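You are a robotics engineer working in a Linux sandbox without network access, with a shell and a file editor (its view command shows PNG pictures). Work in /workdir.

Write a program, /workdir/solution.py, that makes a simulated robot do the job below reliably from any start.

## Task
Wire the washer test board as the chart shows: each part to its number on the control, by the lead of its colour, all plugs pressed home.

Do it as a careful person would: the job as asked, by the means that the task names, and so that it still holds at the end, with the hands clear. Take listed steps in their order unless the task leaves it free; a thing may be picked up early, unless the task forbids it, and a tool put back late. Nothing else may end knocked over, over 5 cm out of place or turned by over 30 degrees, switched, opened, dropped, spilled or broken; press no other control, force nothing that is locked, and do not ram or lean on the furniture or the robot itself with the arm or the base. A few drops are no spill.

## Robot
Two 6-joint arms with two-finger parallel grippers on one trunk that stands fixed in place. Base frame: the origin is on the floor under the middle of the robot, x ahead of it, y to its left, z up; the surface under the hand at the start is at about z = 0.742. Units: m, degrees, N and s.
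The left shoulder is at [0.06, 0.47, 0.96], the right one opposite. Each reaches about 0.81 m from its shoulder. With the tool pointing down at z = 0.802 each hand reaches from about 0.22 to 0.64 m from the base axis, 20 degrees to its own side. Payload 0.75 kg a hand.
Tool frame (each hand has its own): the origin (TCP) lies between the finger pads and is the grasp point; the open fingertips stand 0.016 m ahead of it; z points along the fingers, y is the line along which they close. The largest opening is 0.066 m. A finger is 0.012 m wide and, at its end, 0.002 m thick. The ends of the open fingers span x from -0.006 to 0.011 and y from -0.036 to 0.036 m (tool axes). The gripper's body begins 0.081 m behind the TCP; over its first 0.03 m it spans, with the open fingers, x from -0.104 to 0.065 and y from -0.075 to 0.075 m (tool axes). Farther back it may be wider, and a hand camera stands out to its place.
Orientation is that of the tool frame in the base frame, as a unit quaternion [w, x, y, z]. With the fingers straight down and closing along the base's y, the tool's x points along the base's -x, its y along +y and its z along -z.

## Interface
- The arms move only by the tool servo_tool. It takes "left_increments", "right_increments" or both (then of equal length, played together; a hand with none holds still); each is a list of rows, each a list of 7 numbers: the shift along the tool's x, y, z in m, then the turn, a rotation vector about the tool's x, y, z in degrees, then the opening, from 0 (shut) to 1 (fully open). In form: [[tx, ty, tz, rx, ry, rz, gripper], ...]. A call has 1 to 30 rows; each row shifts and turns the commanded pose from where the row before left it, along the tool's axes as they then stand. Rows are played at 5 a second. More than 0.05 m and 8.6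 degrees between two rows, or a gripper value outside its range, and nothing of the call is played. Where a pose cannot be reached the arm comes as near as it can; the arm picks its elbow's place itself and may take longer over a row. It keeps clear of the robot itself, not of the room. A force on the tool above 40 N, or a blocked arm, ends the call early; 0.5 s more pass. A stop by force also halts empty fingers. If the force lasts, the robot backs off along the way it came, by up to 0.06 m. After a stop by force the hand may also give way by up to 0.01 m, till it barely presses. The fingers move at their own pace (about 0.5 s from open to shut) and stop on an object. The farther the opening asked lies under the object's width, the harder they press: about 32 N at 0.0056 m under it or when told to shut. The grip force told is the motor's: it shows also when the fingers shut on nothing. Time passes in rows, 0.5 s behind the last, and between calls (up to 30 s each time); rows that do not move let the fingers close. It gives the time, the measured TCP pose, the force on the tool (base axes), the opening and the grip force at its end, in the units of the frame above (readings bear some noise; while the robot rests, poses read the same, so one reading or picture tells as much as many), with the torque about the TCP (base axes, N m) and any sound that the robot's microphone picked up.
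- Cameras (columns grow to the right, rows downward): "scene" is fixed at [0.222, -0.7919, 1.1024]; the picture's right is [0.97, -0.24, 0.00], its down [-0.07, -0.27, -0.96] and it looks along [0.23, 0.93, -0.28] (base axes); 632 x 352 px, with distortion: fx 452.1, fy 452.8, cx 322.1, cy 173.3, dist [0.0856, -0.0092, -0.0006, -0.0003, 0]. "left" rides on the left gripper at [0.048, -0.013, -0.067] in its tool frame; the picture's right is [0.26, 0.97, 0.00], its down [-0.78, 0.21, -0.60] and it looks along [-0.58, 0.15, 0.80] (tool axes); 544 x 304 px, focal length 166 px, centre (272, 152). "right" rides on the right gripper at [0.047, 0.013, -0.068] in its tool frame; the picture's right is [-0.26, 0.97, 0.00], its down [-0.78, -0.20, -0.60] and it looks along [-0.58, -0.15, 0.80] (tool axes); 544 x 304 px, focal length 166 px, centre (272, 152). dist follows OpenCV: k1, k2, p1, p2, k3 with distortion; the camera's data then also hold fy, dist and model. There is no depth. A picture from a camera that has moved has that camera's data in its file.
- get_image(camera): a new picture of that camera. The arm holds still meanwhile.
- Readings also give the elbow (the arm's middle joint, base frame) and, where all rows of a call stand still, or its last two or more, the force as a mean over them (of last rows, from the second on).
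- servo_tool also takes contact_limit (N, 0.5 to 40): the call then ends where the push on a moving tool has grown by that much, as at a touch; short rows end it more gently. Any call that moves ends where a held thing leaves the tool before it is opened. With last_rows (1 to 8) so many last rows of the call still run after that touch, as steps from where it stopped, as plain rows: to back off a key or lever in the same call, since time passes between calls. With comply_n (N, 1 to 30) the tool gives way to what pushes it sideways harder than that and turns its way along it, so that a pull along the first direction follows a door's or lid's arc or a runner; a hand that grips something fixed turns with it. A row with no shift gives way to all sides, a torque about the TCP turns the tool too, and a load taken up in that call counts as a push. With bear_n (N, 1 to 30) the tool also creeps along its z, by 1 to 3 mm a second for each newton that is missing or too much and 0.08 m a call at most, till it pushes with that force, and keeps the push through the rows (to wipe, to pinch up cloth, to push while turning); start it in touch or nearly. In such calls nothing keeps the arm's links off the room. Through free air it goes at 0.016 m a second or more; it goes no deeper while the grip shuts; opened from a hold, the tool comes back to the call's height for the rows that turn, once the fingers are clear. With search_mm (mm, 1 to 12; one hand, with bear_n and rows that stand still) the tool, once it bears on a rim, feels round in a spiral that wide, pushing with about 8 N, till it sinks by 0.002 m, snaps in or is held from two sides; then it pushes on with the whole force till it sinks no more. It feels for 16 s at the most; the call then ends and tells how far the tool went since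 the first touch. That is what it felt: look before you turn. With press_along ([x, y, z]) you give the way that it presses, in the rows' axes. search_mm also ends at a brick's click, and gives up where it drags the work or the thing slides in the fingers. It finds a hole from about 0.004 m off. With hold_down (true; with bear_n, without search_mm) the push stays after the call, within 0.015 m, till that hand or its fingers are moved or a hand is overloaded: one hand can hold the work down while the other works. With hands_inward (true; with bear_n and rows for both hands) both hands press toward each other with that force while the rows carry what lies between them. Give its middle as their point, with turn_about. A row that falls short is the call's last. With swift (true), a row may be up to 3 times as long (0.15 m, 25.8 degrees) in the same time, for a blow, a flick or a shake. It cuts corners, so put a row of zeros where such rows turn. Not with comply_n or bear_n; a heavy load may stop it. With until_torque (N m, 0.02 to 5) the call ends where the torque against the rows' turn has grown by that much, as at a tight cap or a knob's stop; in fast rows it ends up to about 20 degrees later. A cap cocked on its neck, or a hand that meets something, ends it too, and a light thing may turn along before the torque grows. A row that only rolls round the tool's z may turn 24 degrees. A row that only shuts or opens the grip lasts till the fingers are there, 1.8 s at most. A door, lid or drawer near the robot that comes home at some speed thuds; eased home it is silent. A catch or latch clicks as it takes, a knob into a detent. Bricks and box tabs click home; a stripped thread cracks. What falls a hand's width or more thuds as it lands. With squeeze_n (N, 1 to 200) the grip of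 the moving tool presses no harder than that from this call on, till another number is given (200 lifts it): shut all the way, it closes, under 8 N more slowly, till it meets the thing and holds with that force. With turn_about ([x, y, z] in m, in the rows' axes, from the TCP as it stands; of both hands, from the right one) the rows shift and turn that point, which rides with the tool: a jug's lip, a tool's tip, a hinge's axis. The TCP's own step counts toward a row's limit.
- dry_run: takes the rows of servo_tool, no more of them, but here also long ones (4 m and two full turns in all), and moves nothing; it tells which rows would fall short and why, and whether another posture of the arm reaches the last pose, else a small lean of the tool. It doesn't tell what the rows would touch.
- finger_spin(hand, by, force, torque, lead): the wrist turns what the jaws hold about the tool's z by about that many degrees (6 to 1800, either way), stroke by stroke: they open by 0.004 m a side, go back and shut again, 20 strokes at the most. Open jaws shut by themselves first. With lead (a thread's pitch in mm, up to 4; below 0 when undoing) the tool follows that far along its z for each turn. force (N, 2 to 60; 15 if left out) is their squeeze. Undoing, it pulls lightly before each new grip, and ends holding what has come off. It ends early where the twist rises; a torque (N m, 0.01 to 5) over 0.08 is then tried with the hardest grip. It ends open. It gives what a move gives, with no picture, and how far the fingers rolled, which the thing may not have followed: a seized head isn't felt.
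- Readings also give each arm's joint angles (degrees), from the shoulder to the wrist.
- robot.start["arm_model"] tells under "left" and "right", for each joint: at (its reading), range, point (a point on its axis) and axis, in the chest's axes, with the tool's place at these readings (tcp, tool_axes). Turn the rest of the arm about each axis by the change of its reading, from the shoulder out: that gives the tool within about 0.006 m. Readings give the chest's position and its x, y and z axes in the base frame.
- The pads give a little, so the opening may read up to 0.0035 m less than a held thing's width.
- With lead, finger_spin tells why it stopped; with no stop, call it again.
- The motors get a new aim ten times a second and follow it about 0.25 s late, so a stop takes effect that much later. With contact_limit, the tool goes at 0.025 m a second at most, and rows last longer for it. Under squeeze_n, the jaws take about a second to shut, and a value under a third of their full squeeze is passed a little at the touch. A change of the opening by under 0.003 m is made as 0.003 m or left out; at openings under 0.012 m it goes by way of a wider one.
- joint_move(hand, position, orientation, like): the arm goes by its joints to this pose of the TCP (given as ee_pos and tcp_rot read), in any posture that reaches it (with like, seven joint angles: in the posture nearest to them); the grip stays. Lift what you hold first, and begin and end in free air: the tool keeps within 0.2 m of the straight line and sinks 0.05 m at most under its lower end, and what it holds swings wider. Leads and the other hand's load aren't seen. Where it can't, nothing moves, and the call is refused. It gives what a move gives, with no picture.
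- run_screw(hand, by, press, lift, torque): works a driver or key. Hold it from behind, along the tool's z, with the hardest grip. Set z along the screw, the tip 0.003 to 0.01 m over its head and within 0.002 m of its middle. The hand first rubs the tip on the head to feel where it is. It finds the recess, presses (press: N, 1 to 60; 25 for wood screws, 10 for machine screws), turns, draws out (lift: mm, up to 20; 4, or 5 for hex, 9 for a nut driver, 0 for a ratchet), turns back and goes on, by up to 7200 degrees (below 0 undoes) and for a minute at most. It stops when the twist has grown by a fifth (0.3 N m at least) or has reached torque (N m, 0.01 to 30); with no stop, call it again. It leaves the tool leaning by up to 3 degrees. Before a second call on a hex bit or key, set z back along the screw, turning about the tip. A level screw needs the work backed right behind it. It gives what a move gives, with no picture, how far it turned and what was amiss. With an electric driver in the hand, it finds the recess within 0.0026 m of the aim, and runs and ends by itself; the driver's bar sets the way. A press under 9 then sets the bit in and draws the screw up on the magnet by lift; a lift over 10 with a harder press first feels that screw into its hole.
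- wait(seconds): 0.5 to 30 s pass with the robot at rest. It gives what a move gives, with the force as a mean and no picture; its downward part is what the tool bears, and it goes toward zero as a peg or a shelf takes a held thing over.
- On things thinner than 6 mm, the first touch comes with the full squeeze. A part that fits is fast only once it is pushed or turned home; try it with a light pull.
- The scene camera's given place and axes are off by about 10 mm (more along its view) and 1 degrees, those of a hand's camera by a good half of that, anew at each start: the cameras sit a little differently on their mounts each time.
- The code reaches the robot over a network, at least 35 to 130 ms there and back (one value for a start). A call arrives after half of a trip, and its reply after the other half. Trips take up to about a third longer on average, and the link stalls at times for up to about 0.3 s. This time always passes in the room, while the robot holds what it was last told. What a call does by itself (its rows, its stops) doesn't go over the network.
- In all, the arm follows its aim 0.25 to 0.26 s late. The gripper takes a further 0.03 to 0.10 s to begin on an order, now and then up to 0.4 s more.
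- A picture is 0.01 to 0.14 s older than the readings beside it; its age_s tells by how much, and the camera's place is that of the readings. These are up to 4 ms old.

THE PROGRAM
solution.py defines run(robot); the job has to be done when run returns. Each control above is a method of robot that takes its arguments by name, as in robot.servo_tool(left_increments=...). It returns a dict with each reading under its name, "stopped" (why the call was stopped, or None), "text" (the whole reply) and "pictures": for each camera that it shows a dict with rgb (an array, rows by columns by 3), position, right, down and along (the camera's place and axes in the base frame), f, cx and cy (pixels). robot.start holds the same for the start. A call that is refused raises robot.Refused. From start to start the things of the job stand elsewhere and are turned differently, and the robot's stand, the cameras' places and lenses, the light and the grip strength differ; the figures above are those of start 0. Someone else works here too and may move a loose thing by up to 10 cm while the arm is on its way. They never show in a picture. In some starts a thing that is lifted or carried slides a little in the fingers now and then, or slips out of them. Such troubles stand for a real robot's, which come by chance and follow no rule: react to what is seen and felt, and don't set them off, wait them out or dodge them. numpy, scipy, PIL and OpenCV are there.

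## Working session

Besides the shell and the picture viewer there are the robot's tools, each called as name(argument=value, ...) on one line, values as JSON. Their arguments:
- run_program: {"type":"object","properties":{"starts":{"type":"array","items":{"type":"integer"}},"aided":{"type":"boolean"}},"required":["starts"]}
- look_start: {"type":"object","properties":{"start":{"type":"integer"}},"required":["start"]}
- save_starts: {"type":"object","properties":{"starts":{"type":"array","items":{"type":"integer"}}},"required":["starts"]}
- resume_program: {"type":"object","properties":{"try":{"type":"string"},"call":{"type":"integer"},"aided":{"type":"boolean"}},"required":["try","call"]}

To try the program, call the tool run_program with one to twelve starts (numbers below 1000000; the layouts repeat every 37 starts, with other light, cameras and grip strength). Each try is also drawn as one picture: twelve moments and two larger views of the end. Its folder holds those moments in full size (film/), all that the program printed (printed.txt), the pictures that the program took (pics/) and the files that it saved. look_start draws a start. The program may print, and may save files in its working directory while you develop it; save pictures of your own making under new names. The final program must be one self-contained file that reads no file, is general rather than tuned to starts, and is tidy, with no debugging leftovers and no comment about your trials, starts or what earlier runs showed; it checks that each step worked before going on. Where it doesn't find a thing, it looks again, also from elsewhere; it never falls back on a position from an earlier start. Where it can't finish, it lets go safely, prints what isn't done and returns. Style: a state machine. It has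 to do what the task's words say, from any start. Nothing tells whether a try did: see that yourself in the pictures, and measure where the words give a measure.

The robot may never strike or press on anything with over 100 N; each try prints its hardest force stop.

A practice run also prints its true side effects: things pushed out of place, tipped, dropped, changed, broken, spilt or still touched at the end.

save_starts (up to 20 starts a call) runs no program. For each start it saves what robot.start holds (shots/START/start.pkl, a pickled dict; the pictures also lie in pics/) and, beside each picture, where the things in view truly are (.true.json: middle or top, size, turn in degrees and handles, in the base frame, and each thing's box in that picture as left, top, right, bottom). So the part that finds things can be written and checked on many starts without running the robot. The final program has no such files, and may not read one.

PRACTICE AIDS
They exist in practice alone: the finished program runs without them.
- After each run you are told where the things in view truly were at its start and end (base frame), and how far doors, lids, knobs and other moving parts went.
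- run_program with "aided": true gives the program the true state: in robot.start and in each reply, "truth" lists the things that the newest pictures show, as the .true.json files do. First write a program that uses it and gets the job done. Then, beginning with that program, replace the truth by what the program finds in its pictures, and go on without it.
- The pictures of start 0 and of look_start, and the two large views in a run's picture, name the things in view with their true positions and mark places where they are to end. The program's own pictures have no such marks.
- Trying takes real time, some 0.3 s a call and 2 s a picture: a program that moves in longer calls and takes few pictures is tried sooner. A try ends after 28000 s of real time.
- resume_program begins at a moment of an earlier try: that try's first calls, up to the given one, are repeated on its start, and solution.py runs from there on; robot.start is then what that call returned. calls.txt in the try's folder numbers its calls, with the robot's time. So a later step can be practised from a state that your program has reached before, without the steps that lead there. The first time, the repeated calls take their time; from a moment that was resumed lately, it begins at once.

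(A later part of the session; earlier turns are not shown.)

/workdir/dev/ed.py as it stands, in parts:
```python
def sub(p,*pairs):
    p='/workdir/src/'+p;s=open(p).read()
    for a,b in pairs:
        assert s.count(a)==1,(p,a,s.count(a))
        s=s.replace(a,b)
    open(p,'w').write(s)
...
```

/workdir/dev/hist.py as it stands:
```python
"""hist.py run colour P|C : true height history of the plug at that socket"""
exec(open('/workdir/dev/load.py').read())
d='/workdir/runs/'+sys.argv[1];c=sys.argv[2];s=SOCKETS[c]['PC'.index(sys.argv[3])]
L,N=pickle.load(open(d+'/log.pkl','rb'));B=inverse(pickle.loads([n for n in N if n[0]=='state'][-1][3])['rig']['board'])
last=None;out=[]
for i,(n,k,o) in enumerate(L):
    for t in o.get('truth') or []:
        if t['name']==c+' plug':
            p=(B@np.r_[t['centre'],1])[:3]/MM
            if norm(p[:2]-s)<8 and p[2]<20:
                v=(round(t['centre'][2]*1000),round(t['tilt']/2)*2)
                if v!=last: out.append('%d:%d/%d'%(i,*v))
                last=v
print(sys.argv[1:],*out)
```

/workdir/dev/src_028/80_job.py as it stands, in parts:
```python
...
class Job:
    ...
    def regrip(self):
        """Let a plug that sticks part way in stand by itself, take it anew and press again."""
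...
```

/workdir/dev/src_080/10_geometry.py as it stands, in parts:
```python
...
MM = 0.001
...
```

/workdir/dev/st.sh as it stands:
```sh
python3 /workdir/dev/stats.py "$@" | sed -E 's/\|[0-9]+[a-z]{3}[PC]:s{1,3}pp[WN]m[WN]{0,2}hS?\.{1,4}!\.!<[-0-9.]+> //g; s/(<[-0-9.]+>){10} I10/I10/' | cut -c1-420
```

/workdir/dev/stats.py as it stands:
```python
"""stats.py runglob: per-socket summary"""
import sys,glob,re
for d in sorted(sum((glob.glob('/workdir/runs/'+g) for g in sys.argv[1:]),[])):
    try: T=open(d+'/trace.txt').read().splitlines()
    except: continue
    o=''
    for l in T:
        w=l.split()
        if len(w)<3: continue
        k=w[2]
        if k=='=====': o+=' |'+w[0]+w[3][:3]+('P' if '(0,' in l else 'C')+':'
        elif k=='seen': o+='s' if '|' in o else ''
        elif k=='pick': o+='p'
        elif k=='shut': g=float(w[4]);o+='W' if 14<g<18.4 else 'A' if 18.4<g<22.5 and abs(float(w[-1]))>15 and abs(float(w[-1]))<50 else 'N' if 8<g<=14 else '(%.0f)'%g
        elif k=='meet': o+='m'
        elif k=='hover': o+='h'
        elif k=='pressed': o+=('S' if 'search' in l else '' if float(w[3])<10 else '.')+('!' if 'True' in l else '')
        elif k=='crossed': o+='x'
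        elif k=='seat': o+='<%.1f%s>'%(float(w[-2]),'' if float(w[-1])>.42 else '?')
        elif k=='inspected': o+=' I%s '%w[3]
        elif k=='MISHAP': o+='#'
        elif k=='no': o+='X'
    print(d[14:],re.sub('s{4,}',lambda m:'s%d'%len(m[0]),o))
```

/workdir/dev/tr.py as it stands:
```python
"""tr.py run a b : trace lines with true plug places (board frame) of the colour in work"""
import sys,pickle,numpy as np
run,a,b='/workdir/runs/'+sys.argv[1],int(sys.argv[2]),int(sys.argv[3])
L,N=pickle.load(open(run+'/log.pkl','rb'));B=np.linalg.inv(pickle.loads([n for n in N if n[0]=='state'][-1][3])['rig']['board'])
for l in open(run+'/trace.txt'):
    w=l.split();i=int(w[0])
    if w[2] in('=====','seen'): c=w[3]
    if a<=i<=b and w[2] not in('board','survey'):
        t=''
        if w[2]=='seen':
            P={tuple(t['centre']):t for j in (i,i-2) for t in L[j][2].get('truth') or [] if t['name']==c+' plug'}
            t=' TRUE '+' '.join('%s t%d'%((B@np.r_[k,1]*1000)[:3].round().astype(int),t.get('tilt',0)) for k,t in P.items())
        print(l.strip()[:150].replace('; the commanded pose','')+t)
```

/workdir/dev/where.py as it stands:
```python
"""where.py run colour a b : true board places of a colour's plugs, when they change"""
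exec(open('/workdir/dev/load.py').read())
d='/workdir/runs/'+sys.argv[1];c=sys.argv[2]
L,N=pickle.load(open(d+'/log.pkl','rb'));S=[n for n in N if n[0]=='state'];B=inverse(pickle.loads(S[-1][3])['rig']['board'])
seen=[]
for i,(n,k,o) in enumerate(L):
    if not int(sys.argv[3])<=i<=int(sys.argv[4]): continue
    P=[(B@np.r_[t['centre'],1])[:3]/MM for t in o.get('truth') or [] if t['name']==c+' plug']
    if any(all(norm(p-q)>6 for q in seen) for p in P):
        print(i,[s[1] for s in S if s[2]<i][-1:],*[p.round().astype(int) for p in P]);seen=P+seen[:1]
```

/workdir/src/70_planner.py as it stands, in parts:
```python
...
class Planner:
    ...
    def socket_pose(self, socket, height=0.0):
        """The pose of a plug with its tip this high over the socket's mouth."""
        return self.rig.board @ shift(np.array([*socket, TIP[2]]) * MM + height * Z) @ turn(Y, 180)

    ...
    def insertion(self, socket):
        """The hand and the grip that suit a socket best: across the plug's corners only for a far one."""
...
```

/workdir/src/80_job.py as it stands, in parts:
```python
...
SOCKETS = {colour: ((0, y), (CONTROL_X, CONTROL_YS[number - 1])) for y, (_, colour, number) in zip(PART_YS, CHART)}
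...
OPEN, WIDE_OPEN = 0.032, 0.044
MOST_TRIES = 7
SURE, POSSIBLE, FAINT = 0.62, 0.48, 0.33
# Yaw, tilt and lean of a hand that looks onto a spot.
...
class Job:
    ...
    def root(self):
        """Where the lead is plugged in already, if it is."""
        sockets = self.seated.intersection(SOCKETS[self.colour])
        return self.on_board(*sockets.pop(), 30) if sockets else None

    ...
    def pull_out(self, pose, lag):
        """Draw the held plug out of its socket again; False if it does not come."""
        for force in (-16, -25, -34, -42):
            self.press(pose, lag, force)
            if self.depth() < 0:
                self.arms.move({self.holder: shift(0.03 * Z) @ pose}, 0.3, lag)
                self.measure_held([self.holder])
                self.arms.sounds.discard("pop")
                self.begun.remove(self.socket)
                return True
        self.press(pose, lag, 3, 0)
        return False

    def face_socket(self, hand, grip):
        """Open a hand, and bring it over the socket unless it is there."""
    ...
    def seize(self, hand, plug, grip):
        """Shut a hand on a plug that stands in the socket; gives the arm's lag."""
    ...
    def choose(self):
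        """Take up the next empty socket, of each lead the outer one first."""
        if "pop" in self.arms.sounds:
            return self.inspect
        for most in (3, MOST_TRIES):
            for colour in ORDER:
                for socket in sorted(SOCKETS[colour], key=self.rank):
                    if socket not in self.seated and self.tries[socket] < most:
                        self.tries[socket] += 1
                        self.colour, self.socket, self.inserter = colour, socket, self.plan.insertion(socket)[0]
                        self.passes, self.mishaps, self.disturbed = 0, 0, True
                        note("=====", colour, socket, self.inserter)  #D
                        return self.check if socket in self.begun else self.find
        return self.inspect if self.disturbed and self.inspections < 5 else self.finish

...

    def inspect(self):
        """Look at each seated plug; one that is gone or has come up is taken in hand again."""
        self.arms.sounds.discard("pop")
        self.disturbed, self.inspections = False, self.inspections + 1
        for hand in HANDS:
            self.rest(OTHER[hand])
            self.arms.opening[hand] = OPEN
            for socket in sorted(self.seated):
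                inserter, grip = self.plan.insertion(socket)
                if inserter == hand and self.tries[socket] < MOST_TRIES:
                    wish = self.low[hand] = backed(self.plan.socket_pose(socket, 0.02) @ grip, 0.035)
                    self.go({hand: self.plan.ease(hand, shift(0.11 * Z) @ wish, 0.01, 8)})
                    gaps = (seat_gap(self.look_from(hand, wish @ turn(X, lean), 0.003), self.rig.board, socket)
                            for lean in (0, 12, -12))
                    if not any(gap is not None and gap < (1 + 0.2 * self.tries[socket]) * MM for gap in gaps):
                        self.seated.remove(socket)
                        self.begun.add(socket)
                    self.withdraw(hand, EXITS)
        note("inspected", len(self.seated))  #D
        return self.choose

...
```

```bash
cd /workdir && python3 - <<'E'
exec(open('dev/ed.py').read())
sub('80_job.py',("MOST_TRIES = 7\n","# Tries at a socket: how many before it is put off, how many in all, and at which its lead is laid down anew.\nFIRST_TRIES, MOST_TRIES, FRESH_STARTS = 5, 9, (4, 7)\n"),
("for most in (3, MOST_TRIES):","for most in (FIRST_TRIES, MOST_TRIES):"),
("""                        return self.check if socket in self.begun else self.find
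""","""                        stuck = self.tries[socket] in FRESH_STARTS and self.root() is not None
                        return self.check if socket in self.begun else self.unplug if stuck else self.find
"""),
("""    def inspect(self):
""",'''    def unplug(self):
        """Where a lead's loose end cannot be got at, take the lead up again by its seated plug."""
        self.socket, = self.seated.intersection(SOCKETS[self.colour])
        hand = self.inserter = self.plan.insertion(self.socket)[0]
        plug, grip = self.plan.socket_pose(self.socket, -9 * MM), self.plan.regrip(hand, self.socket)
        self.seated.remove(self.socket)
        self.begun.add(self.socket)
        self.anchor = None
        self.face_socket(hand, grip)
        lag = self.seize(hand, plug, grip)
        return self.meet if self.holder and self.pull_out(plug @ grip, lag) else self.check

    def inspect(self):
'''))
E
python3 dev/build.py --debug --set 'ORDER=("green","blue")' --resume runs/085_start2021 285; python3 - <<'E'
import pickle
L,N=pickle.load(open('/workdir/runs/085_start2021/log.pkl','rb'));print([(n[1],n[2]) for n in N if n[0]=='state' and 235<n[2]<290])
E
```

```text
resume state runs/085_start2021 pick log index 285
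1829 lines
[('rake', 240), ('pick', 240), ('choose', 240), ('find', 240), ('rake', 285), ('pick', 285), ('choose', 286), ('find', 286)]
```

resume_program(try="085_start2021", call=285, aided=true)

```text
start 2021: the program ran to its end; ended at 1085 s after 329 calls; force stops 0; side effects: none; picture: runs/087_start2021/film.png
truly, at the start (base frame, m): yellow lead middle [0.483, 0.419, 0.738]; yellow plug middle [0.457, 0.317, 0.741], turned 179.0 degrees; yellow plug middle [0.505, 0.316, 0.741], turned 179.0 degrees; red lead middle [0.452, -0.284, 0.738]; red plug middle [0.364, -0.225, 0.741], turned 42.0 degrees; red plug middle [0.4, -0.192, 0.741], turned 43.0 degrees; blue lead middle [0.22, 0.426, 0.738]; blue plug middle [0.22, 0.32, 0.741], turned -167.0 degrees; blue plug middle [0.266, 0.331, 0.741], turned -167.0 degrees; green lead middle [0.447, -0.31, 0.741]; green plug middle [0.481, -0.21, 0.742], turned -32.0 degrees; green plug middle [0.522, -0.235, 0.742], turned -32.0 degrees; black lead middle [0.349, 0.421, 0.738]; black plug middle [0.341, 0.315, 0.741], turned -171.0 degrees; black plug middle [0.388, 0.322, 0.741], turned -171.0 degrees; wiring chart middle [0.642, 0.223, 0.868], turned -84.0 degrees
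truly, at the end (base frame, m): yellow lead middle [0.483, 0.419, 0.738]; yellow plug middle [0.457, 0.317, 0.741], turned 179.0 degrees; yellow plug middle [0.505, 0.316, 0.741], turned 179.0 degrees; red lead middle [0.456, -0.279, 0.738]; red plug middle [0.364, -0.224, 0.741], turned 43.0 degrees; red plug middle [0.4, -0.192, 0.741], turned 49.0 degrees; blue lead middle [0.439, 0.074, 0.819]; blue plug middle [0.354, 0.055, 0.793], turned -83.0 degrees; blue plug middle [0.493, 0.019, 0.793], turned -84.0 degrees; green lead middle [0.463, 0.011, 0.812]; green plug middle [0.499, -0.033, 0.793], turned 97.0 degrees; green plug middle [0.362, -0.017, 0.793], turned 97.0 degrees; black lead middle [0.349, 0.421, 0.738]; black plug middle [0.341, 0.315, 0.741], turned -171.0 degrees; black plug middle [0.388, 0.322, 0.741], turned -171.0 degrees; wiring chart middle [0.642, 0.223, 0.868], turned -84.0 degrees
Not done: the yellow lead is not plugged into the coin drop.
Not done: the yellow lead is not plugged into control 2.
Not done: the red lead is not plugged into the door lock.
Not done: the red lead is not plugged into control 1.
Not done: the black lead is not plugged into the drain pump.
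Not done: the black lead is not plugged into control 3.
real 670 s, cpu 60 s, pics 107, rss 218 MB
```

```bash
cd /workdir && python3 dev/tr.py 087_start2021 0 60 | cut -c1-170 | head -30; python3 dev/where.py 087_start2021 blue 0 80 | grep -v hand_over
```

```text
1 t492 ===== blue (0, 0) left
7 t500 shut right 17 [6.6 -0.8 14.8] 34.8 -0.236
8 t504 pressed -16 False [-0.5 0.9 8.5 -0.0 -0.6 -0.1] [-4.7 -4.2 -7.0]
9 t507 pressed -25 False [-1.4 0.8 8.3 -0.0 -0.8 -0.3] [-3.9 -3.5 -11.0]
10 t510 pressed -34 False [-2.6 1.0 7.0 -0.1 -1.0 -0.3] [-4.0 -1.2 -15.1]
11 t514 pressed -42 False [-2.9 1.3 6.5 -0.1 -1.2 -0.4] [-8.6 -7.1 -16.2]
14 t520 seat (134.7, -52) 3.25 0.7
18 t524 shut right 17 [4.8 0.2 14.3] 32.4 -0.159
19 t528 pressed 12 False [0.2 -0.0 7.9 0.7 -0.3 -0.1] [-1.6 -1.1 14.5]
20 t530 pressed 16 False [0.2 -0.1 8.0 0.8 -0.3 0.1] [-2.7 -4.0 17.4]
21 t534 pressed 20 False [0.8 -0.2 8.4 1.1 -0.4 -0.1] [6.9 11.1 22]
22 t536 pressed 24 False [0.5 0.0 8.7 1.0 -0.4 -0.1] [1.5 0.8 28]
23 t539 pressed 28 False [0.6 0.1 9.1 1.3 -0.5 -0.2] [-6.5 -7.5 32]
24 t542 pressed 20 False [1.0 -0.1 9.0 1.1 -0.3 -0.0] [-3.6 -6.5 22]
27 t546 seat (134.7, -52) 0.871 0.659
29 t555 ===== blue (0, 0) left
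35 t560 seen blue [227 -138 -39 50] [228 -137 -40 19.9] [227 -139 -38 49] [222 -137 -41 21] [219 -155 -16.0 35] TRUE [ 231 -141  -36] t82 [138 -54  13] t1
41 t568 seen blue [227 -137 -39 54] [226 -138 -37 28] [229 -140 -37 19.7] [219 -166 -10.1 19.8] [219 -182 6.3 18.1] TRUE [ 231 -141  -36] t82 [138 -54  13] t1
47 t576 seen blue [227 -138 -38 54] [227 -137 -39 40] [228 -140 -39 21] [228 -138 -38 26] [215 -146 -22 26] TRUE [ 231 -141  -36] t82 [138 -54  13] t1
53 t585 seen blue [227 -138 -39 43] [224 -140 -37 30] [229 -134 -41 35] [229 -138 -38 21] [229 -140 -40 9.9] TRUE [ 231 -141  -36] t82 [138 -54  13] t1
60 t598 seen blue [227 -138 -39 39] [227 -134 -37 39] [225 -139 -39 37] [298 126 6.1 42] [299 124 8.4 41] TRUE [ 231 -141  -36] t82 [138 -54  13] t1
0 [] [ 231 -140  -36] [138 -54  13]
```

```bash
cd /workdir && python3 dev/tr.py 087_start2021 60 330 | grep -v "seen\|held" | cut -c1-150 | sed -n 1,42p; python3 dev/where.py 087_start2021 blue 60 330 | grep -v "hand_over\|insert" | head -14; python3 dev/hist.py 087_start2021 blue C
```

```text
112 t672 rake 489 66.4 right [242 -151 -47] [184 -96 -47]
113 t677 ===== blue (0, 0) left
198 t804 rake 610 67.3 right [242 -152 -47] [184 -96 -47]
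199 t809 ===== blue (0, 0) left
205 t818 shut right 17 [6.8 -0.6 15.2] 45 0.241
206 t821 pressed -16 False [-1.1 0.4 7.2 -0.3 -0.3 0.5] [-5.3 -5.2 -7.5]
207 t824 pressed -25 False [-1.6 1.0 6.1 0.0 -0.4 0.1] [-5.9 -5.5 -11.3]
208 t828 pressed -34 False [-3.5 1.1 4.5 -0.1 -0.9 0.1] [-2.8 1.5 -15.4]
209 t831 pressed -42 False [-23 24 -75 -5.7 -7.7 -2.3] [-0.7 -1.1 -1.5]
211 t833 meet 2.32 [20 -121 487] [0.5 0.8 0.1] [36 -0.6 76 49 50 67] [43 23 68 109 53 19.2] [29 7.0 73 75 65 48]
219 t855 shut left 17 [-4.7 0.9 18.6] 135 -0.0448
226 t863 shut right 17 [6.0 0.7 13.6] 34.9 0.377
239 t895 hover [0.5 0.6 -3.5 -0.2 -0.2 -0.4] [56 57 50 -30 54 64]
240 t896 pressed 2 False [0.6 -0.6 0.8 0.3 0.1 0.1] [-6.3 -8.2 6.6]
241 t897 pressed 9 False [0.5 -0.5 0.9 0.5 0.0 0.4] [-1.9 -0.3 13.6]
242 t900 pressed 9 False [0.2 -0.3 1.0 0.6 0.0 0.4] [-1.5 1.0 15.5]
244 t912 pressed 9 search True [-0.2 -0.3 9.9 -1.1 -3.4 0.1] [0.9 4.8 1.6]
246 t918 pressed 18 True [-6.3 -0.4 8.4 0.7 -65 -0.2] [2.3 3.5 18.3]
249 t921 seat (134.7, -52) 0.0427 0.679
251 t930 ===== blue (0, 0) left
259 t942 pick right 0.656 1.43 [135 -225 -38] [56 -3.7 -9.5] [0.0 -97 0.0]
261 t944 pick right 0.639 1.13 [135 -225 -37] [56 -3.1 -9.3] [0.0 -98 0.0]
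272 t954 straddle 0 [-0.4 1.0 1.5]
273 t956 shut right 17 [-7.9 1.0 13.4] 97.5 -0.0952
275 t958 meet 2.48 [19.0 -37 197] [-0.1 1.0 0.1] [36 45 78 97 85 -27] [32 41 86 96 84 -30]
283 t972 shut left 17 [5.6 -1.0 14.9] 30.2 0.272
297 t994 hover [0.8 0.4 -2.9 -0.1 0.1 -0.1] [66 36 90 -35 50 96]
298 t995 pressed 2 False [-1.1 -1.8 -0.0 0.4 -0.5 0.1] [0.5 0.4 4.6]
299 t996 pressed 9 False [-1.0 -1.8 0.0 0.4 -0.7 0.1] [-1.4 0.5 11.4]
300 t999 pressed 9 False [-1.1 -2.0 0.1 0.5 -0.6 0.1] [-1.5 2.2 13.4]
303 t1018 STOP stopped in row 1 (left hand): the force on the tool changed by as much as was asked now lies on the row's line, as 
303 t1018 pressed 9 search False [0.9 1.3 4.7 2.6 -1.9 0.1] [-0.2 2.3 -1.1]
305 t1022 pressed 12 True [0.1 -0.1 7.1 0.3 -1.7 -0.1] [1.2 0.5 9.2]
306 t1025 pressed 18 True [-0.1 -0.1 8.7 0.3 -1.8 0.0] [-2.2 2.1 17.0]
309 t1028 seat (0, 0) 0.12 0.809
314 t1039 seat (0, 0) 0.15 0.756
319 t1053 seat (0, -72) -0.0936 0.779
323 t1064 seat (134.7, -104) -1.08 0.654
327 t1074 seat (134.7, -52) -0.123 0.616
328 t1082 inspected 4
60 ['find'] [ 231 -141  -36] [138 -54  13]
209 ['unplug'] [ 205 -182  -35] [158 -30  97]
210 ['unplug'] [ 206 -183  -36] [136 -56  39]
212 ['meet'] [  53 -112  199] [  19 -125  485]
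232 ['carry'] [  78 -313   77] [  80 -380  341]
233 ['carry'] [  86 -363   71] [  80 -380  341]
234 ['carry'] [ 136 -228  -37] [133 -51 107]
236 ['carry'] [ 136 -228  -35] [140 -55  53]
274 ['lift'] [ 137 -245   12] [138 -54  13]
276 ['meet'] [ 21 -40 198] [138 -54  13]
289 ['carry'] [  5  -2 175] [138 -54  13]
291 ['carry'] [ 3 -3 52] [138 -54  13]
['087_start2021', 'blue', 'C'] 0:793/0 8:794/0 9:794/2 10:795/4 11:795/6 12:796/6 13:796/4 19:793/4 21:793/0 206:795/0 207:796/4 208:797/6 243:798/0 244:793/2 246:793/0
```

```bash
cd /workdir && python3 - <<'E'
exec(open('dev/ed.py').read())
sub('80_job.py',("for force in (-16, -25, -34, -42):","for force in range(-20, -57, -6):"))
E
python3 dev/build.py --debug; python3 -c "print([(s,s%37) for s in (2058,2049,2036,2038,2039,2041,2043,2045,2046,2048,2050,2051)])"
```

```text
1824 lines
[(2058, 23), (2049, 14), (2036, 1), (2038, 3), (2039, 4), (2041, 6), (2043, 8), (2045, 10), (2046, 11), (2048, 13), (2050, 15), (2051, 16)]
```

run_program(starts=[2058,2049,2036,2038,2039,2041,2043,2045,2046,2048,2050,2051], aided=true)

```text
start 2058: the program ran to its end; ended at 1331 s after 693 calls; force stops 0; side effects: none; picture: runs/088_start2058/film.png
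truly, at the start (base frame, m): yellow lead middle [0.483, 0.419, 0.746]; yellow plug middle [0.457, 0.317, 0.749], turned 179.0 degrees; yellow plug middle [0.505, 0.316, 0.749], turned 179.0 degrees; red lead middle [0.452, -0.284, 0.746]; red plug middle [0.364, -0.225, 0.749], turned 42.0 degrees; red plug middle [0.4, -0.192, 0.749], turned 43.0 degrees; blue lead middle [0.22, 0.426, 0.746]; blue plug middle [0.266, 0.331, 0.749], turned -167.0 degrees; green lead middle [0.447, -0.31, 0.748]; green plug middle [0.481, -0.21, 0.749], turned -32.0 degrees; green plug middle [0.522, -0.235, 0.749], turned -32.0 degrees; black lead middle [0.349, 0.421, 0.746]; black plug middle [0.341, 0.315, 0.749], turned -171.0 degrees; black plug middle [0.388, 0.322, 0.749], turned -171.0 degrees; wiring chart middle [0.642, 0.223, 0.876], turned -84.0 degrees
truly, at the end (base frame, m): yellow lead middle [0.439, 0.205, 0.835]; yellow plug middle [0.337, 0.198, 0.801], turned 97.0 degrees; yellow plug middle [0.482, 0.122, 0.801], turned -83.0 degrees; red lead middle [0.428, 0.173, 0.813]; red plug middle [0.475, 0.173, 0.801], turned 97.0 degrees; red plug middle [0.346, 0.127, 0.801], turned -84.0 degrees; blue lead middle [0.426, -0.006, 0.834]; blue plug middle [0.354, 0.055, 0.801], turned 97.0 degrees; blue plug middle [0.493, 0.019, 0.801], turned -84.0 degrees; green lead middle [0.469, 0.003, 0.818]; green plug middle [0.499, -0.033, 0.801], turned 97.0 degrees; green plug middle [0.363, -0.016, 0.801], turned 98.0 degrees; black lead middle [0.465, -0.038, 0.845]; black plug middle [0.487, 0.071, 0.801], turned -83.0 degrees; black plug middle [0.371, -0.088, 0.801], turned -83.0 degrees; wiring chart middle [0.642, 0.223, 0.876], turned -84.0 degrees
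real 1570 s, cpu 113 s, pics 174, rss 275 MB

start 2049: the program ran to its end; ended at 1251 s after 671 calls; force stops 0; side effects: none; picture: runs/088_start2049/film.png
truly, at the start (base frame, m): yellow lead middle [0.474, 0.373, 0.737]; yellow plug middle [0.493, 0.269, 0.74], turned -156.0 degrees; yellow plug middle [0.537, 0.288, 0.74], turned -156.0 degrees; red lead middle [0.306, -0.317, 0.737]; red plug middle [0.287, -0.213, 0.74], turned -3.0 degrees; red plug middle [0.335, -0.216, 0.74], turned -3.0 degrees; blue lead middle [0.222, 0.369, 0.737]; blue plug middle [0.239, 0.264, 0.74], turned 177.0 degrees; green lead middle [0.431, -0.374, 0.737]; green plug middle [0.389, -0.276, 0.74], turned 10.0 degrees; green plug middle [0.437, -0.268, 0.74], turned 10.0 degrees; black lead middle [0.382, 0.414, 0.737]; black plug middle [0.359, 0.31, 0.74], turned -179.0 degrees; black plug middle [0.407, 0.31, 0.74], turned -179.0 degrees; wiring chart middle [0.688, 0.085, 0.867], turned -93.0 degrees
truly, at the end (base frame, m): yellow lead middle [0.425, 0.159, 0.828]; yellow plug middle [0.326, 0.165, 0.792], turned 89.0 degrees; yellow plug middle [0.458, 0.07, 0.792], turned -91.0 degrees; red lead middle [0.425, 0.084, 0.813]; red plug middle [0.459, 0.123, 0.792], turned -91.0 degrees; red plug middle [0.324, 0.093, 0.792], turned -91.0 degrees; blue lead middle [0.382, -0.048, 0.835]; blue plug middle [0.323, 0.021, 0.792], turned 88.0 degrees; blue plug middle [0.456, -0.033, 0.792], turned -93.0 degrees; green lead middle [0.42, -0.068, 0.808]; green plug middle [0.455, -0.086, 0.792], turned -92.0 degrees; green plug middle [0.322, -0.051, 0.792], turned 90.0 degrees; black lead middle [0.416, -0.049, 0.812]; black plug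 middle [0.457, 0.019, 0.792], turned 89.0 degrees; black plug middle [0.32, -0.123, 0.792], turned -91.0 degrees
real 1550 s, cpu 116 s, pics 173, rss 268 MB

start 2036: the program ran to its end; ended at 1338 s after 732 calls; force stops 0; side effects: none; picture: runs/088_start2036/film.png
truly, at the start (base frame, m): yellow lead middle [0.626, 0.429, 0.742]; yellow plug middle [0.578, 0.335, 0.745], turned 166.0 degrees; yellow plug middle [0.625, 0.324, 0.745], turned 166.0 degrees; red lead middle [0.43, -0.321, 0.742]; red plug middle [0.426, -0.216, 0.745], turned -11.0 degrees; red plug middle [0.473, -0.225, 0.745], turned -11.0 degrees; blue lead middle [0.4, 0.426, 0.742]; blue plug middle [0.356, 0.329, 0.745], turned 169.0 degrees; blue plug middle [0.404, 0.32, 0.745], turned 169.0 degrees; green lead middle [0.56, -0.347, 0.742]; green plug middle [0.549, -0.242, 0.745], turned -7.0 degrees; green plug middle [0.597, -0.248, 0.745], turned -7.0 degrees; black lead middle [0.487, 0.439, 0.742]; black plug middle [0.471, 0.334, 0.745], turned -176.0 degrees; black plug middle [0.519, 0.338, 0.745], turned -176.0 degrees
truly, at the end (base frame, m): yellow lead middle [0.554, 0.175, 0.835]; yellow plug middle [0.451, 0.186, 0.797], turned 95.0 degrees; yellow plug middle [0.594, 0.108, 0.797], turned 96.0 degrees; red lead middle [0.538, 0.168, 0.799]; red plug middle [0.458, 0.114, 0.797], turned -84.0 degrees; red plug middle [0.588, 0.159, 0.797], turned 96.0 degrees; blue lead middle [0.538, -0.008, 0.806]; blue plug middle [0.604, 0.004, 0.797], turned -85.0 degrees; blue plug middle [0.465, 0.042, 0.797], turned 97.0 degrees; green lead middle [0.575, -0.055, 0.811]; green plug middle [0.472, -0.029, 0.797], turned 96.0 degrees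; green plug middle [0.609, -0.048, 0.797], turned -84.0 degrees; black lead middle [0.54, -0.037, 0.82]; black plug middle [0.599, 0.056, 0.797], turned 96.0 degrees; black plug middle [0.48, -0.101, 0.797], turned -84.0 degrees
real 1704 s, cpu 132 s, pics 209, rss 274 MB

start 2038: the program ran to its end; ended at 1201 s after 660 calls; force stops 0; side effects: none; picture: runs/088_start2038/film.png
truly, at the start (base frame, m): yellow lead middle [0.576, 0.401, 0.739]; yellow plug middle [0.573, 0.295, 0.743], turned -168.0 degrees; yellow plug middle [0.62, 0.305, 0.743], turned -168.0 degrees; red lead middle [0.383, -0.333, 0.739]; red plug middle [0.369, -0.228, 0.743], turned -5.0 degrees; red plug middle [0.417, -0.233, 0.743], turned -5.0 degrees; blue lead middle [0.346, 0.418, 0.741]; blue plug middle [0.315, 0.323, 0.743], turned 179.0 degrees; blue plug middle [0.347, 0.309, 0.743], turned 170.0 degrees; green lead middle [0.474, -0.34, 0.739]; green plug middle [0.485, -0.234, 0.743], turned -19.0 degrees; green plug middle [0.53, -0.25, 0.743], turned -19.0 degrees; black lead middle [0.391, 0.416, 0.739]; black plug middle [0.422, 0.308, 0.743], turned -158.0 degrees; black plug middle [0.456, 0.342, 0.743], turned -156.0 degrees
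truly, at the end (base frame, m): yellow lead middle [0.5, 0.152, 0.832]; yellow plug middle [0.398, 0.188, 0.794], turned 88.0 degrees; yellow plug middle [0.53, 0.093, 0.794], turned 89.0 degrees; red lead middle [0.482, 0.159, 0.797]; red plug middle [0.396, 0.116, 0.794], turned -92.0 degrees; red plug middle [0.531, 0.145, 0.794], turned 88.0 degrees; blue lead middle [0.461, -0.001, 0.797]; blue plug middle [0.394, 0.044, 0.794], turned 88.0 degrees; blue plug middle [0.527, -0.011, 0.794], turned -92.0 degrees; green lead middle [0.491, -0.041, 0.812]; green plug middle [0.392, -0.028, 0.794], turned 89.0 degrees; green plug middle [0.525, -0.064, 0.794], turned 88.0 degrees; black lead middle [0.483, -0.043, 0.814]; black plug middle [0.528, 0.041, 0.794], turned 88.0 degrees; black plug middle [0.39, -0.1, 0.794], turned -91.0 degrees
real 1484 s, cpu 108 s, pics 171, rss 275 MB

start 2039: the program ran to its end; ended at 1257 s after 646 calls; force stops 0; side effects: none; picture: runs/088_start2039/film.png
truly, at the start (base frame, m): yellow lead middle [0.526, 0.2, 0.739]; yellow plug middle [0.532, 0.094, 0.742], turned -164.0 degrees; yellow plug middle [0.578, 0.108, 0.742], turned -164.0 degrees; red lead middle [0.237, -0.426, 0.739]; red plug middle [0.233, -0.32, 0.742], turned -11.0 degrees; red plug middle [0.28, -0.329, 0.742], turned -11.0 degrees; blue lead middle [0.259, 0.28, 0.739]; blue plug middle [0.188, 0.201, 0.742], turned 151.0 degrees; blue plug middle [0.23, 0.178, 0.742], turned 151.0 degrees; green lead middle [0.46, -0.46, 0.739]; green plug middle [0.405, -0.369, 0.742], turned 18.0 degrees; green plug middle [0.451, -0.355, 0.742], turned 18.0 degrees; black lead middle [0.361, 0.279, 0.739]; black plug middle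 [0.305, 0.189, 0.742], turned 161.0 degrees; black plug middle [0.351, 0.173, 0.742], turned 161.0 degrees; wiring chart middle [0.698, -0.151, 0.869], turned -97.0 degrees
truly, at the end (base frame, m): yellow lead middle [0.406, 0.067, 0.826]; yellow plug middle [0.306, 0.07, 0.794], turned 91.0 degrees; yellow plug middle [0.441, -0.02, 0.794], turned -89.0 degrees; red lead middle [0.391, 0.037, 0.802]; red plug middle [0.44, 0.031, 0.794], turned 91.0 degrees; red plug middle [0.307, -0.002, 0.794], turned -89.0 degrees; blue lead middle [0.374, -0.134, 0.829]; blue plug middle [0.308, -0.074, 0.794], turned 90.0 degrees; blue plug middle [0.443, -0.124, 0.794], turned -90.0 degrees; green lead middle [0.396, -0.183, 0.8]; green plug middle [0.444, -0.176, 0.794], turned -90.0 degrees; green plug middle [0.309, -0.146, 0.794], turned 92.0 degrees; black lead middle [0.402, -0.167, 0.844]; black plug middle [0.442, -0.073, 0.794], turned -89.0 degrees; black plug middle [0.31, -0.218, 0.794], turned -89.0 degrees
real 1511 s, cpu 120 s, pics 176, rss 259 MB

start 2041: the program ran to its end; ended at 1357 s after 732 calls; force stops 0; side effects: none; picture: runs/088_start2041/film.png
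truly, at the start (base frame, m): yellow lead middle [0.657, 0.336, 0.749]; yellow plug middle [0.623, 0.236, 0.752], turned 174.0 degrees; yellow plug middle [0.671, 0.231, 0.752], turned 174.0 degrees; red lead middle [0.314, -0.378, 0.749]; red plug middle [0.334, -0.274, 0.752], turned -24.0 degrees; red plug middle [0.377, -0.293, 0.752], turned -24.0 degrees; blue lead middle [0.514, 0.386, 0.749]; blue plug middle [0.464, 0.292, 0.752], turned 165.0 degrees; blue plug middle [0.511, 0.28, 0.752], turned 165.0 degrees; green lead middle [0.539, -0.375, 0.749]; green plug middle [0.566, -0.272, 0.752], turned -28.0 degrees; green plug middle [0.608, -0.295, 0.752], turned -28.0 degrees; black lead middle [0.493, 0.31, 0.755]; black plug middle [0.477, 0.208, 0.752], turned -177.0 degrees; black plug middle [0.525, 0.21, 0.752], turned -177.0 degrees; folded yellow t-shirt middle [0.572, 0.874, 0.777], turned -93.0 degrees
truly, at the end (base frame, m): yellow lead middle [0.552, 0.101, 0.846]; yellow plug middle [0.586, 0.018, 0.804], turned 86.0 degrees; yellow plug middle [0.458, 0.119, 0.804], turned 86.0 degrees; red lead middle [0.551, 0.076, 0.828]; red plug middle [0.589, 0.069, 0.804], turned -94.0 degrees; red plug middle [0.453, 0.047, 0.804], turned -95.0 degrees; blue lead middle [0.495, -0.106, 0.849]; blue plug middle [0.448, -0.025, 0.804], turned -94.0 degrees; blue plug middle [0.578, -0.086, 0.804], turned -94.0 degrees; green lead middle [0.524, -0.151, 0.806]; green plug middle [0.443, -0.097, 0.804], turned 85.0 degrees; green plug middle [0.574, -0.138, 0.804], turned -94.0 degrees; black lead middle [0.527, -0.131, 0.857]; black plug middle [0.438, -0.168, 0.804], turned -94.0 degrees; black plug middle [0.582, -0.034, 0.804], turned 85.0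 degrees
real 1657 s, cpu 122 s, pics 183, rss 272 MB

start 2043: the program ran to its end; ended at 1253 s after 675 calls; force stops 0; side effects: none; picture: runs/088_start2043/film.png
truly, at the start (base frame, m): yellow lead middle [0.471, 0.437, 0.743]; yellow plug middle [0.434, 0.338, 0.746], turned 173.0 degrees; yellow plug middle [0.482, 0.332, 0.746], turned 173.0 degrees; red lead middle [0.303, -0.27, 0.743]; red plug middle [0.238, -0.187, 0.746], turned 25.0 degrees; red plug middle [0.281, -0.166, 0.746], turned 25.0 degrees; blue lead middle [0.258, 0.462, 0.743]; blue plug middle [0.235, 0.359, 0.746], turned -179.0 degrees; blue plug middle [0.283, 0.359, 0.746], turned -179.0 degrees; green lead middle [0.384, -0.281, 0.743]; green plug middle [0.355, -0.179, 0.746], turned 2.0 degrees; green plug middle [0.403, -0.177, 0.746], turned 2.0 degrees; black lead middle [0.368, 0.421, 0.743]; black plug middle [0.335, 0.32, 0.746], turned 175.0 degrees; black plug middle [0.383, 0.316, 0.746], turned 175.0 degrees; wiring chart middle [0.666, 0.144, 0.873], turned -76.0 degrees
truly, at the end (base frame, m): yellow lead middle [0.413, 0.203, 0.837]; yellow plug middle [0.316, 0.208, 0.798], turned 88.0 degrees; yellow plug middle [0.447, 0.112, 0.798], turned -92.0 degrees; red lead middle [0.416, 0.128, 0.819]; red plug middle [0.449, 0.164, 0.798], turned -91.0 degrees; red plug middle [0.314, 0.136, 0.798], turned -92.0 degrees; blue lead middle [0.383, 0.003, 0.804]; blue plug middle [0.312, 0.065, 0.798], turned 87.0 degrees; blue plug middle [0.443, 0.008, 0.798], turned -93.0 degrees; green lead middle [0.398, 0.022, 0.814]; green plug middle [0.441, -0.044, 0.798], turned 89.0 degrees; green plug middle [0.309, -0.007, 0.798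], turned 88.0 degrees; black lead middle [0.369, 0.023, 0.839]; black plug middle [0.445, 0.059, 0.798], turned 88.0 degrees; black plug middle [0.306, -0.079, 0.798], turned -91.0 degrees
In hand_over: the plug has turned between the fingers
In hand_over: the plug has turned between the fingers
real 1622 s, cpu 117 s, pics 178, rss 267 MB

start 2045: the program ran to its end; ended at 1201 s after 635 calls; force stops 0; side effects: none; picture: runs/088_start2045/film.png
truly, at the start (base frame, m): yellow lead middle [0.62, 0.223, 0.75]; yellow plug middle [0.55, 0.144, 0.753], turned 152.0 degrees; yellow plug middle [0.592, 0.121, 0.753], turned 152.0 degrees; red lead middle [0.279, -0.443, 0.75]; red plug middle [0.289, -0.338, 0.753], turned -18.0 degrees; red plug middle [0.334, -0.353, 0.753], turned -18.0 degrees; blue lead middle [0.355, 0.229, 0.75]; blue plug middle [0.302, 0.137, 0.753], turned 163.0 degrees; blue plug middle [0.348, 0.123, 0.753], turned 163.0 degrees; green lead middle [0.491, -0.482, 0.75]; green plug middle [0.427, -0.398, 0.753], turned 24.0 degrees; green plug middle [0.47, -0.378, 0.753], turned 24.0 degrees; black lead middle [0.439, 0.262, 0.75]; black plug middle [0.4, 0.163, 0.753], turned 171.0 degrees; black plug middle [0.448, 0.156, 0.753], turned 171.0 degrees
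truly, at the end (base frame, m): yellow lead middle [0.438, -0.026, 0.811]; yellow plug middle [0.372, 0.027, 0.804], turned 84.0 degrees; yellow plug middle [0.494, -0.081, 0.804], turned 83.0 degrees; red lead middle [0.457, -0.011, 0.807]; red plug middle [0.364, -0.045, 0.805], turned -97.0 degrees; red plug middle [0.5, -0.029, 0.804], turned 83.0 degrees; blue lead middle [0.414, -0.162, 0.812]; blue plug middle [0.481, -0.184, 0.804], turned -97.0 degrees; blue plug middle [0.355, -0.116, 0.804], turned -97.0 degrees; green lead middle [0.431, -0.237, 0.813]; green plug middle [0.346, -0.188, 0.804], turned 83.0 degrees; green plug middle [0.475, -0.235, 0.804], turned 83.0 degrees; black lead middle [0.443, -0.217, 0.844]; black plug middle [0.337, -0.259, 0.804], turned -97.0 degrees; black plug middle [0.488, -0.132, 0.804], turned -97.0 degrees
real 1417 s, cpu 110 s, pics 172, rss 264 MB

start 2046: the program ran to its end; ended at 1183 s after 654 calls; force stops 0; side effects: none; picture: runs/088_start2046/film.png
truly, at the start (base frame, m): yellow lead middle [0.427, 0.396, 0.738]; yellow plug middle [0.418, 0.29, 0.741], turned -172.0 degrees; yellow plug middle [0.466, 0.297, 0.741], turned -172.0 degrees; red lead middle [0.302, -0.346, 0.738]; red plug middle [0.285, -0.242, 0.741], turned -4.0 degrees; red plug middle [0.333, -0.245, 0.741], turned -4.0 degrees; blue lead middle [0.237, 0.364, 0.738]; blue plug middle [0.201, 0.265, 0.741], turned 173.0 degrees; blue plug middle [0.249, 0.259, 0.741], turned 173.0 degrees; green lead middle [0.483, -0.324, 0.738]; green plug middle [0.435, -0.23, 0.741], turned 14.0 degrees; green plug middle [0.482, -0.218, 0.741], turned 14.0 degrees; black lead middle [0.328, 0.356, 0.738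]; black plug middle [0.308, 0.251, 0.741], turned -178.0 degrees; black plug middle [0.356, 0.253, 0.741], turned -178.0 degrees; wiring chart middle [0.69, 0.056, 0.868], turned -82.0 degrees
truly, at the end (base frame, m): yellow lead middle [0.412, 0.127, 0.817]; yellow plug middle [0.314, 0.151, 0.793], turned 92.0 degrees; yellow plug middle [0.451, 0.064, 0.793], turned -88.0 degrees; red lead middle [0.398, 0.119, 0.801]; red plug middle [0.448, 0.115, 0.793], turned 93.0 degrees; red plug middle [0.316, 0.079, 0.793], turned -89.0 degrees; blue lead middle [0.392, -0.023, 0.799]; blue plug middle [0.318, 0.007, 0.793], turned 92.0 degrees; blue plug middle [0.454, -0.04, 0.793], turned -89.0 degrees; green lead middle [0.413, -0.101, 0.799]; green plug middle [0.321, -0.065, 0.793], turned 92.0 degrees; green plug middle [0.456, -0.092, 0.793], turned 92.0 degrees; black lead middle [0.386, -0.043, 0.802]; black plug middle [0.452, 0.011, 0.793], turned 92.0 degrees; black plug middle [0.323, -0.136, 0.793], turned -87.0 degrees
real 1416 s, cpu 106 s, pics 169, rss 264 MB

start 2048: the program ran to its end; ended at 1720 s after 927 calls; force stops 0; side effects: none; picture: runs/088_start2048/film.png
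truly, at the start (base frame, m): yellow lead middle [0.467, 0.312, 0.746]; yellow plug middle [0.455, 0.209, 0.749], turned -177.0 degrees; yellow plug middle [0.503, 0.211, 0.749], turned -173.0 degrees; red lead middle [0.246, -0.373, 0.746]; red plug middle [0.243, -0.267, 0.749], turned -11.0 degrees; red plug middle [0.29, -0.276, 0.749], turned -11.0 degrees; blue lead middle [0.289, 0.368, 0.746]; blue plug middle [0.257, 0.267, 0.749], turned 176.0 degrees; blue plug middle [0.305, 0.264, 0.749], turned 176.0 degrees; green lead middle [0.413, -0.406, 0.746]; green plug middle [0.433, -0.303, 0.749], turned -25.0 degrees; green plug middle [0.477, -0.323, 0.749], turned -25.0 degrees; black lead middle [0.387, 0.339, 0.746]; black plug middle [0.354, 0.238, 0.749], turned 171.0 degrees; black plug middle [0.396, 0.235, 0.749], turned 170.0 degrees; wiring chart middle [0.706, 0.054, 0.876], turned -82.0 degrees
truly, at the end (base frame, m): yellow lead middle [0.399, 0.052, 0.877]; yellow plug middle [0.463, 0.019, 0.801], turned -94.0 degrees; yellow plug middle [0.336, 0.12, 0.801], turned 86.0 degrees; red lead middle [0.431, 0.033, 0.822]; red plug middle [0.466, 0.071, 0.801], turned -94.0 degrees; red plug middle [0.331, 0.048, 0.801], turned -95.0 degrees; blue lead middle [0.383, -0.096, 0.846]; blue plug middle [0.325, -0.023, 0.801], turned 85.0 degrees; blue plug middle [0.455, -0.085, 0.801], turned -95.0 degrees; green lead middle [0.419, -0.113, 0.821]; green plug middle [0.32, -0.095, 0.801], turned 87.0 degrees; green plug middle [0.452, -0.137, 0.801], turned 86.0 degrees; black lead middle [0.416, -0.121, 0.833]; black plug middle [0.459, -0.033, 0.801], turned 85.0 degrees; black plug middle [0.315, -0.167, 0.801], turned -94.0 degrees
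real 1929 s, cpu 177 s, pics 285, rss 290 MB

start 2050: the program ran to its end; ended at 1295 s after 703 calls; force stops 0; side effects: none; picture: runs/088_start2050/film.png
truly, at the start (base frame, m): yellow lead middle [0.577, 0.367, 0.743]; yellow plug middle [0.525, 0.275, 0.746], turned 163.0 degrees; yellow plug middle [0.571, 0.261, 0.746], turned 163.0 degrees; red lead middle [0.313, -0.34, 0.743]; red plug middle [0.251, -0.255, 0.746], turned 23.0 degrees; red plug middle [0.295, -0.236, 0.746], turned 23.0 degrees; blue lead middle [0.217, 0.358, 0.743]; blue plug middle [0.231, 0.253, 0.746], turned 175.0 degrees; green lead middle [0.57, -0.302, 0.743]; green plug middle [0.482, -0.243, 0.746], turned 43.0 degrees; green plug middle [0.517, -0.211, 0.746], turned 43.0 degrees; black lead middle [0.304, 0.409, 0.743]; black plug middle [0.319, 0.303, 0.746], turned -159.0 degrees; black plug middle [0.364, 0.321, 0.746], turned -159.0 degrees; insulating tape middle [0.708, 0.549, 0.749], turned -84.0 degrees; wiring chart middle [0.65, -0.019, 0.873], turned -85.0 degrees
truly, at the end (base frame, m): yellow lead middle [0.412, 0.173, 0.83]; yellow plug middle [0.311, 0.166, 0.798], turned 97.0 degrees; yellow plug middle [0.455, 0.09, 0.798], turned -83.0 degrees; red lead middle [0.398, 0.142, 0.806]; red plug middle [0.448, 0.141, 0.798], turned 98.0 degrees; red plug middle [0.319, 0.095, 0.798], turned -84.0 degrees; blue lead middle [0.389, -0.023, 0.831]; blue plug middle [0.326, 0.024, 0.798], turned 96.0 degrees; blue plug middle [0.466, -0.014, 0.798], turned -85.0 degrees; green lead middle [0.432, -0.033, 0.824]; green plug middle [0.335, -0.048, 0.798], turned 97.0 degrees; green plug middle [0.472, -0.065, 0.798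], turned 97.0 degrees; black lead middle [0.426, -0.03, 0.83]; black plug middle [0.343, -0.119, 0.798], turned -83.0 degrees; black plug middle [0.46, 0.038, 0.797], turned -85.0 degrees
real 1619 s, cpu 116 s, pics 181, rss 272 MB

start 2051: the program ran to its end; ended at 1198 s after 654 calls; force stops 0; side effects: none; picture: runs/088_start2051/film.png
truly, at the start (base frame, m): yellow lead middle [0.411, 0.27, 0.742]; yellow plug middle [0.422, 0.165, 0.745], turned -161.0 degrees; yellow plug middle [0.467, 0.18, 0.745], turned -161.0 degrees; red lead middle [0.337, -0.456, 0.742]; red plug middle [0.29, -0.362, 0.745], turned 13.0 degrees; red plug middle [0.336, -0.351, 0.745], turned 13.0 degrees; blue lead middle [0.259, 0.307, 0.742]; blue plug middle [0.208, 0.214, 0.745], turned 165.0 degrees; blue plug middle [0.254, 0.201, 0.745], turned 165.0 degrees; green lead middle [0.509, -0.402, 0.742]; green plug middle [0.458, -0.309, 0.745], turned 15.0 degrees; green plug middle [0.504, -0.297, 0.745], turned 15.0 degrees; black lead middle [0.333, 0.298, 0.742]; black plug middle [0.303, 0.196, 0.745], turned 176.0 degrees; black plug middle [0.351, 0.193, 0.745], turned 176.0 degrees; wiring chart middle [0.698, -0.174, 0.872], turned -68.0 degrees
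truly, at the end (base frame, m): yellow lead middle [0.42, 0.055, 0.844]; yellow plug middle [0.319, 0.07, 0.797], turned 95.0 degrees; yellow plug middle [0.461, -0.009, 0.797], turned 95.0 degrees; red lead middle [0.426, -0.002, 0.818]; red plug middle [0.456, 0.042, 0.797], turned -84.0 degrees; red plug middle [0.326, -0.002, 0.797], turned -84.0 degrees; blue lead middle [0.411, -0.122, 0.807]; blue plug middle [0.332, -0.074, 0.797], turned 95.0 degrees; blue plug middle [0.47, -0.113, 0.797], turned -86.0 degrees; green lead middle [0.433, -0.176, 0.806]; green plug middle [0.339, -0.145, 0.797], turned 96.0 degrees; green plug middle [0.475, -0.165, 0.797], turned 95.0 degrees; black lead middle [0.427, -0.149, 0.852]; black plug middle [0.466, -0.061, 0.797], turned 95.0 degrees; black plug middle [0.346, -0.217, 0.797], turned -84.0 degrees
real 1453 s, cpu 106 s, pics 173, rss 270 MB
```

```bash
cd /workdir; rm -rf dev/src_088; cp -r src dev/src_088; sh dev/st.sh '088_*' | cut -c1-260; python3 dev/land.py '088*'; python3 dev/along.py '088*' | cut -c1-200
```

```text
088_start2036  |168bluC:sppWmAmNAh....!.!<0.5> |245bluP:sppWm(19)Wh..!.!<-0.5> |562yelC:s5ppNmWWhS!.!<0.7><-0.0>I10 
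088_start2038  |104greC:ssppNmNWhh..!.!<-0.3> |180bluC:sppWmWhh.!.!<0.3> |386redP:sppWmWhS!.!<-0.4> |553yelC:sppNmNWh.!.!<0.3>I10 
088_start2039  |162bluC:ssppAmWhS..!.!<0.4> |550yelC:sppWmWWh.!.!<0.2>I10 
088_start2041  |161bluC:sppWmWhS......<2.9>W....!.!<0.2> |296blaP:sppWmWhS.....!.!<0.3> |468redC:sppWmWWh..!.!<4.5>W......<3.5?> |542yelP:spp |560yelP:ssppAmWWh.!.!<-0.2> |630yelC:sppNmNWh..!.!<0.6><0.1><1.5>I10 
088_start2043  |307blaC:ssppWm#mWhhShS.!.!<0.5> |502yelP:sppWmW#m(19)Wh..!.!<0.2> |577yelC:sppWmNWh..!.!<0.5>I10 
088_start2045  |544yelC:sppWmWh.!.!<-0.9><0.9><0.4>I10 
088_start2046  |47greP:sppWm(21)WWh..!.!<0.0> |558yelC:sppWmNWh.!.!<0.1>I10 
088_start2048  |223bluP:sppNmWNWhS.!.!<0.2> |348blaC:s13p |430blaC:s11p |502blaC:s7ppNmWWh.!.!<0.5> |769yelC:sppWmNWh..!.!<0.6><0.6><0.7><0.7><0.2><0.7><0.3><0.7><1.3?><0.2?><-3.0?><-0.3><0.4> I9  |872greC:<-0.2><0.9><0.6><0.3><-0.1><0.9><-0.1><1.3><0.1><0.7?>
088_start2049  |164bluC:sppWmWhSh.!.!<-0.1> |571yelC:sppWmWWh...!.!<0.5><1.2><0.8><-0.2><0.6><0.1><0.8><1.0><0.9><0.5?><-0.2><1.2> I10 
088_start2050  |47greP:sppWmWWh......<1.6>W.!.!<-0.2> |117greC:ssppNmNWhhSh..!.!<-0.1> |202bluC:sppWmWhh...!.!<0.3> |577yelC:spp(20) |598yelC:sppWmWWh.!.!<0.0><-0.9>I10 
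088_start2051  |102greC:ssppWmWWh.....!.!<0.3> |548yelC:sppWmWWh...!.!<0.3><1.0><1.3>I10 
088_start2058  |218bluP:sppNmNmNWhS...!.!<0.4> |451redC:sppNmNWhh.....!.!<0.4> |591yelC:sppWmNWh.!.!<1.0><0.9><1.4>I10 
green 11 swing [ 38. -25.] [10.  7.] land [  61. -276.] [44. 22.] hand [  -2. -394.]
blue 9 swing [ 11. -40.] [8. 6.] land [ 112. -263.] [22. 30.] hand [  89. -376.]
black 9 swing [ 11. -42.] [6. 5.] land [  13. -351.] [14. 35.] hand [   0. -424.]
red 12 swing [15. 39.] [7. 5.] land [ -1. 275.] [17. 23.] hand [  1. 395.]
yellow 10 swing [37. 24.] [15.  6.] land [ 41. 347.] [19. 20.] hand [  1. 421.]
12 runs
```

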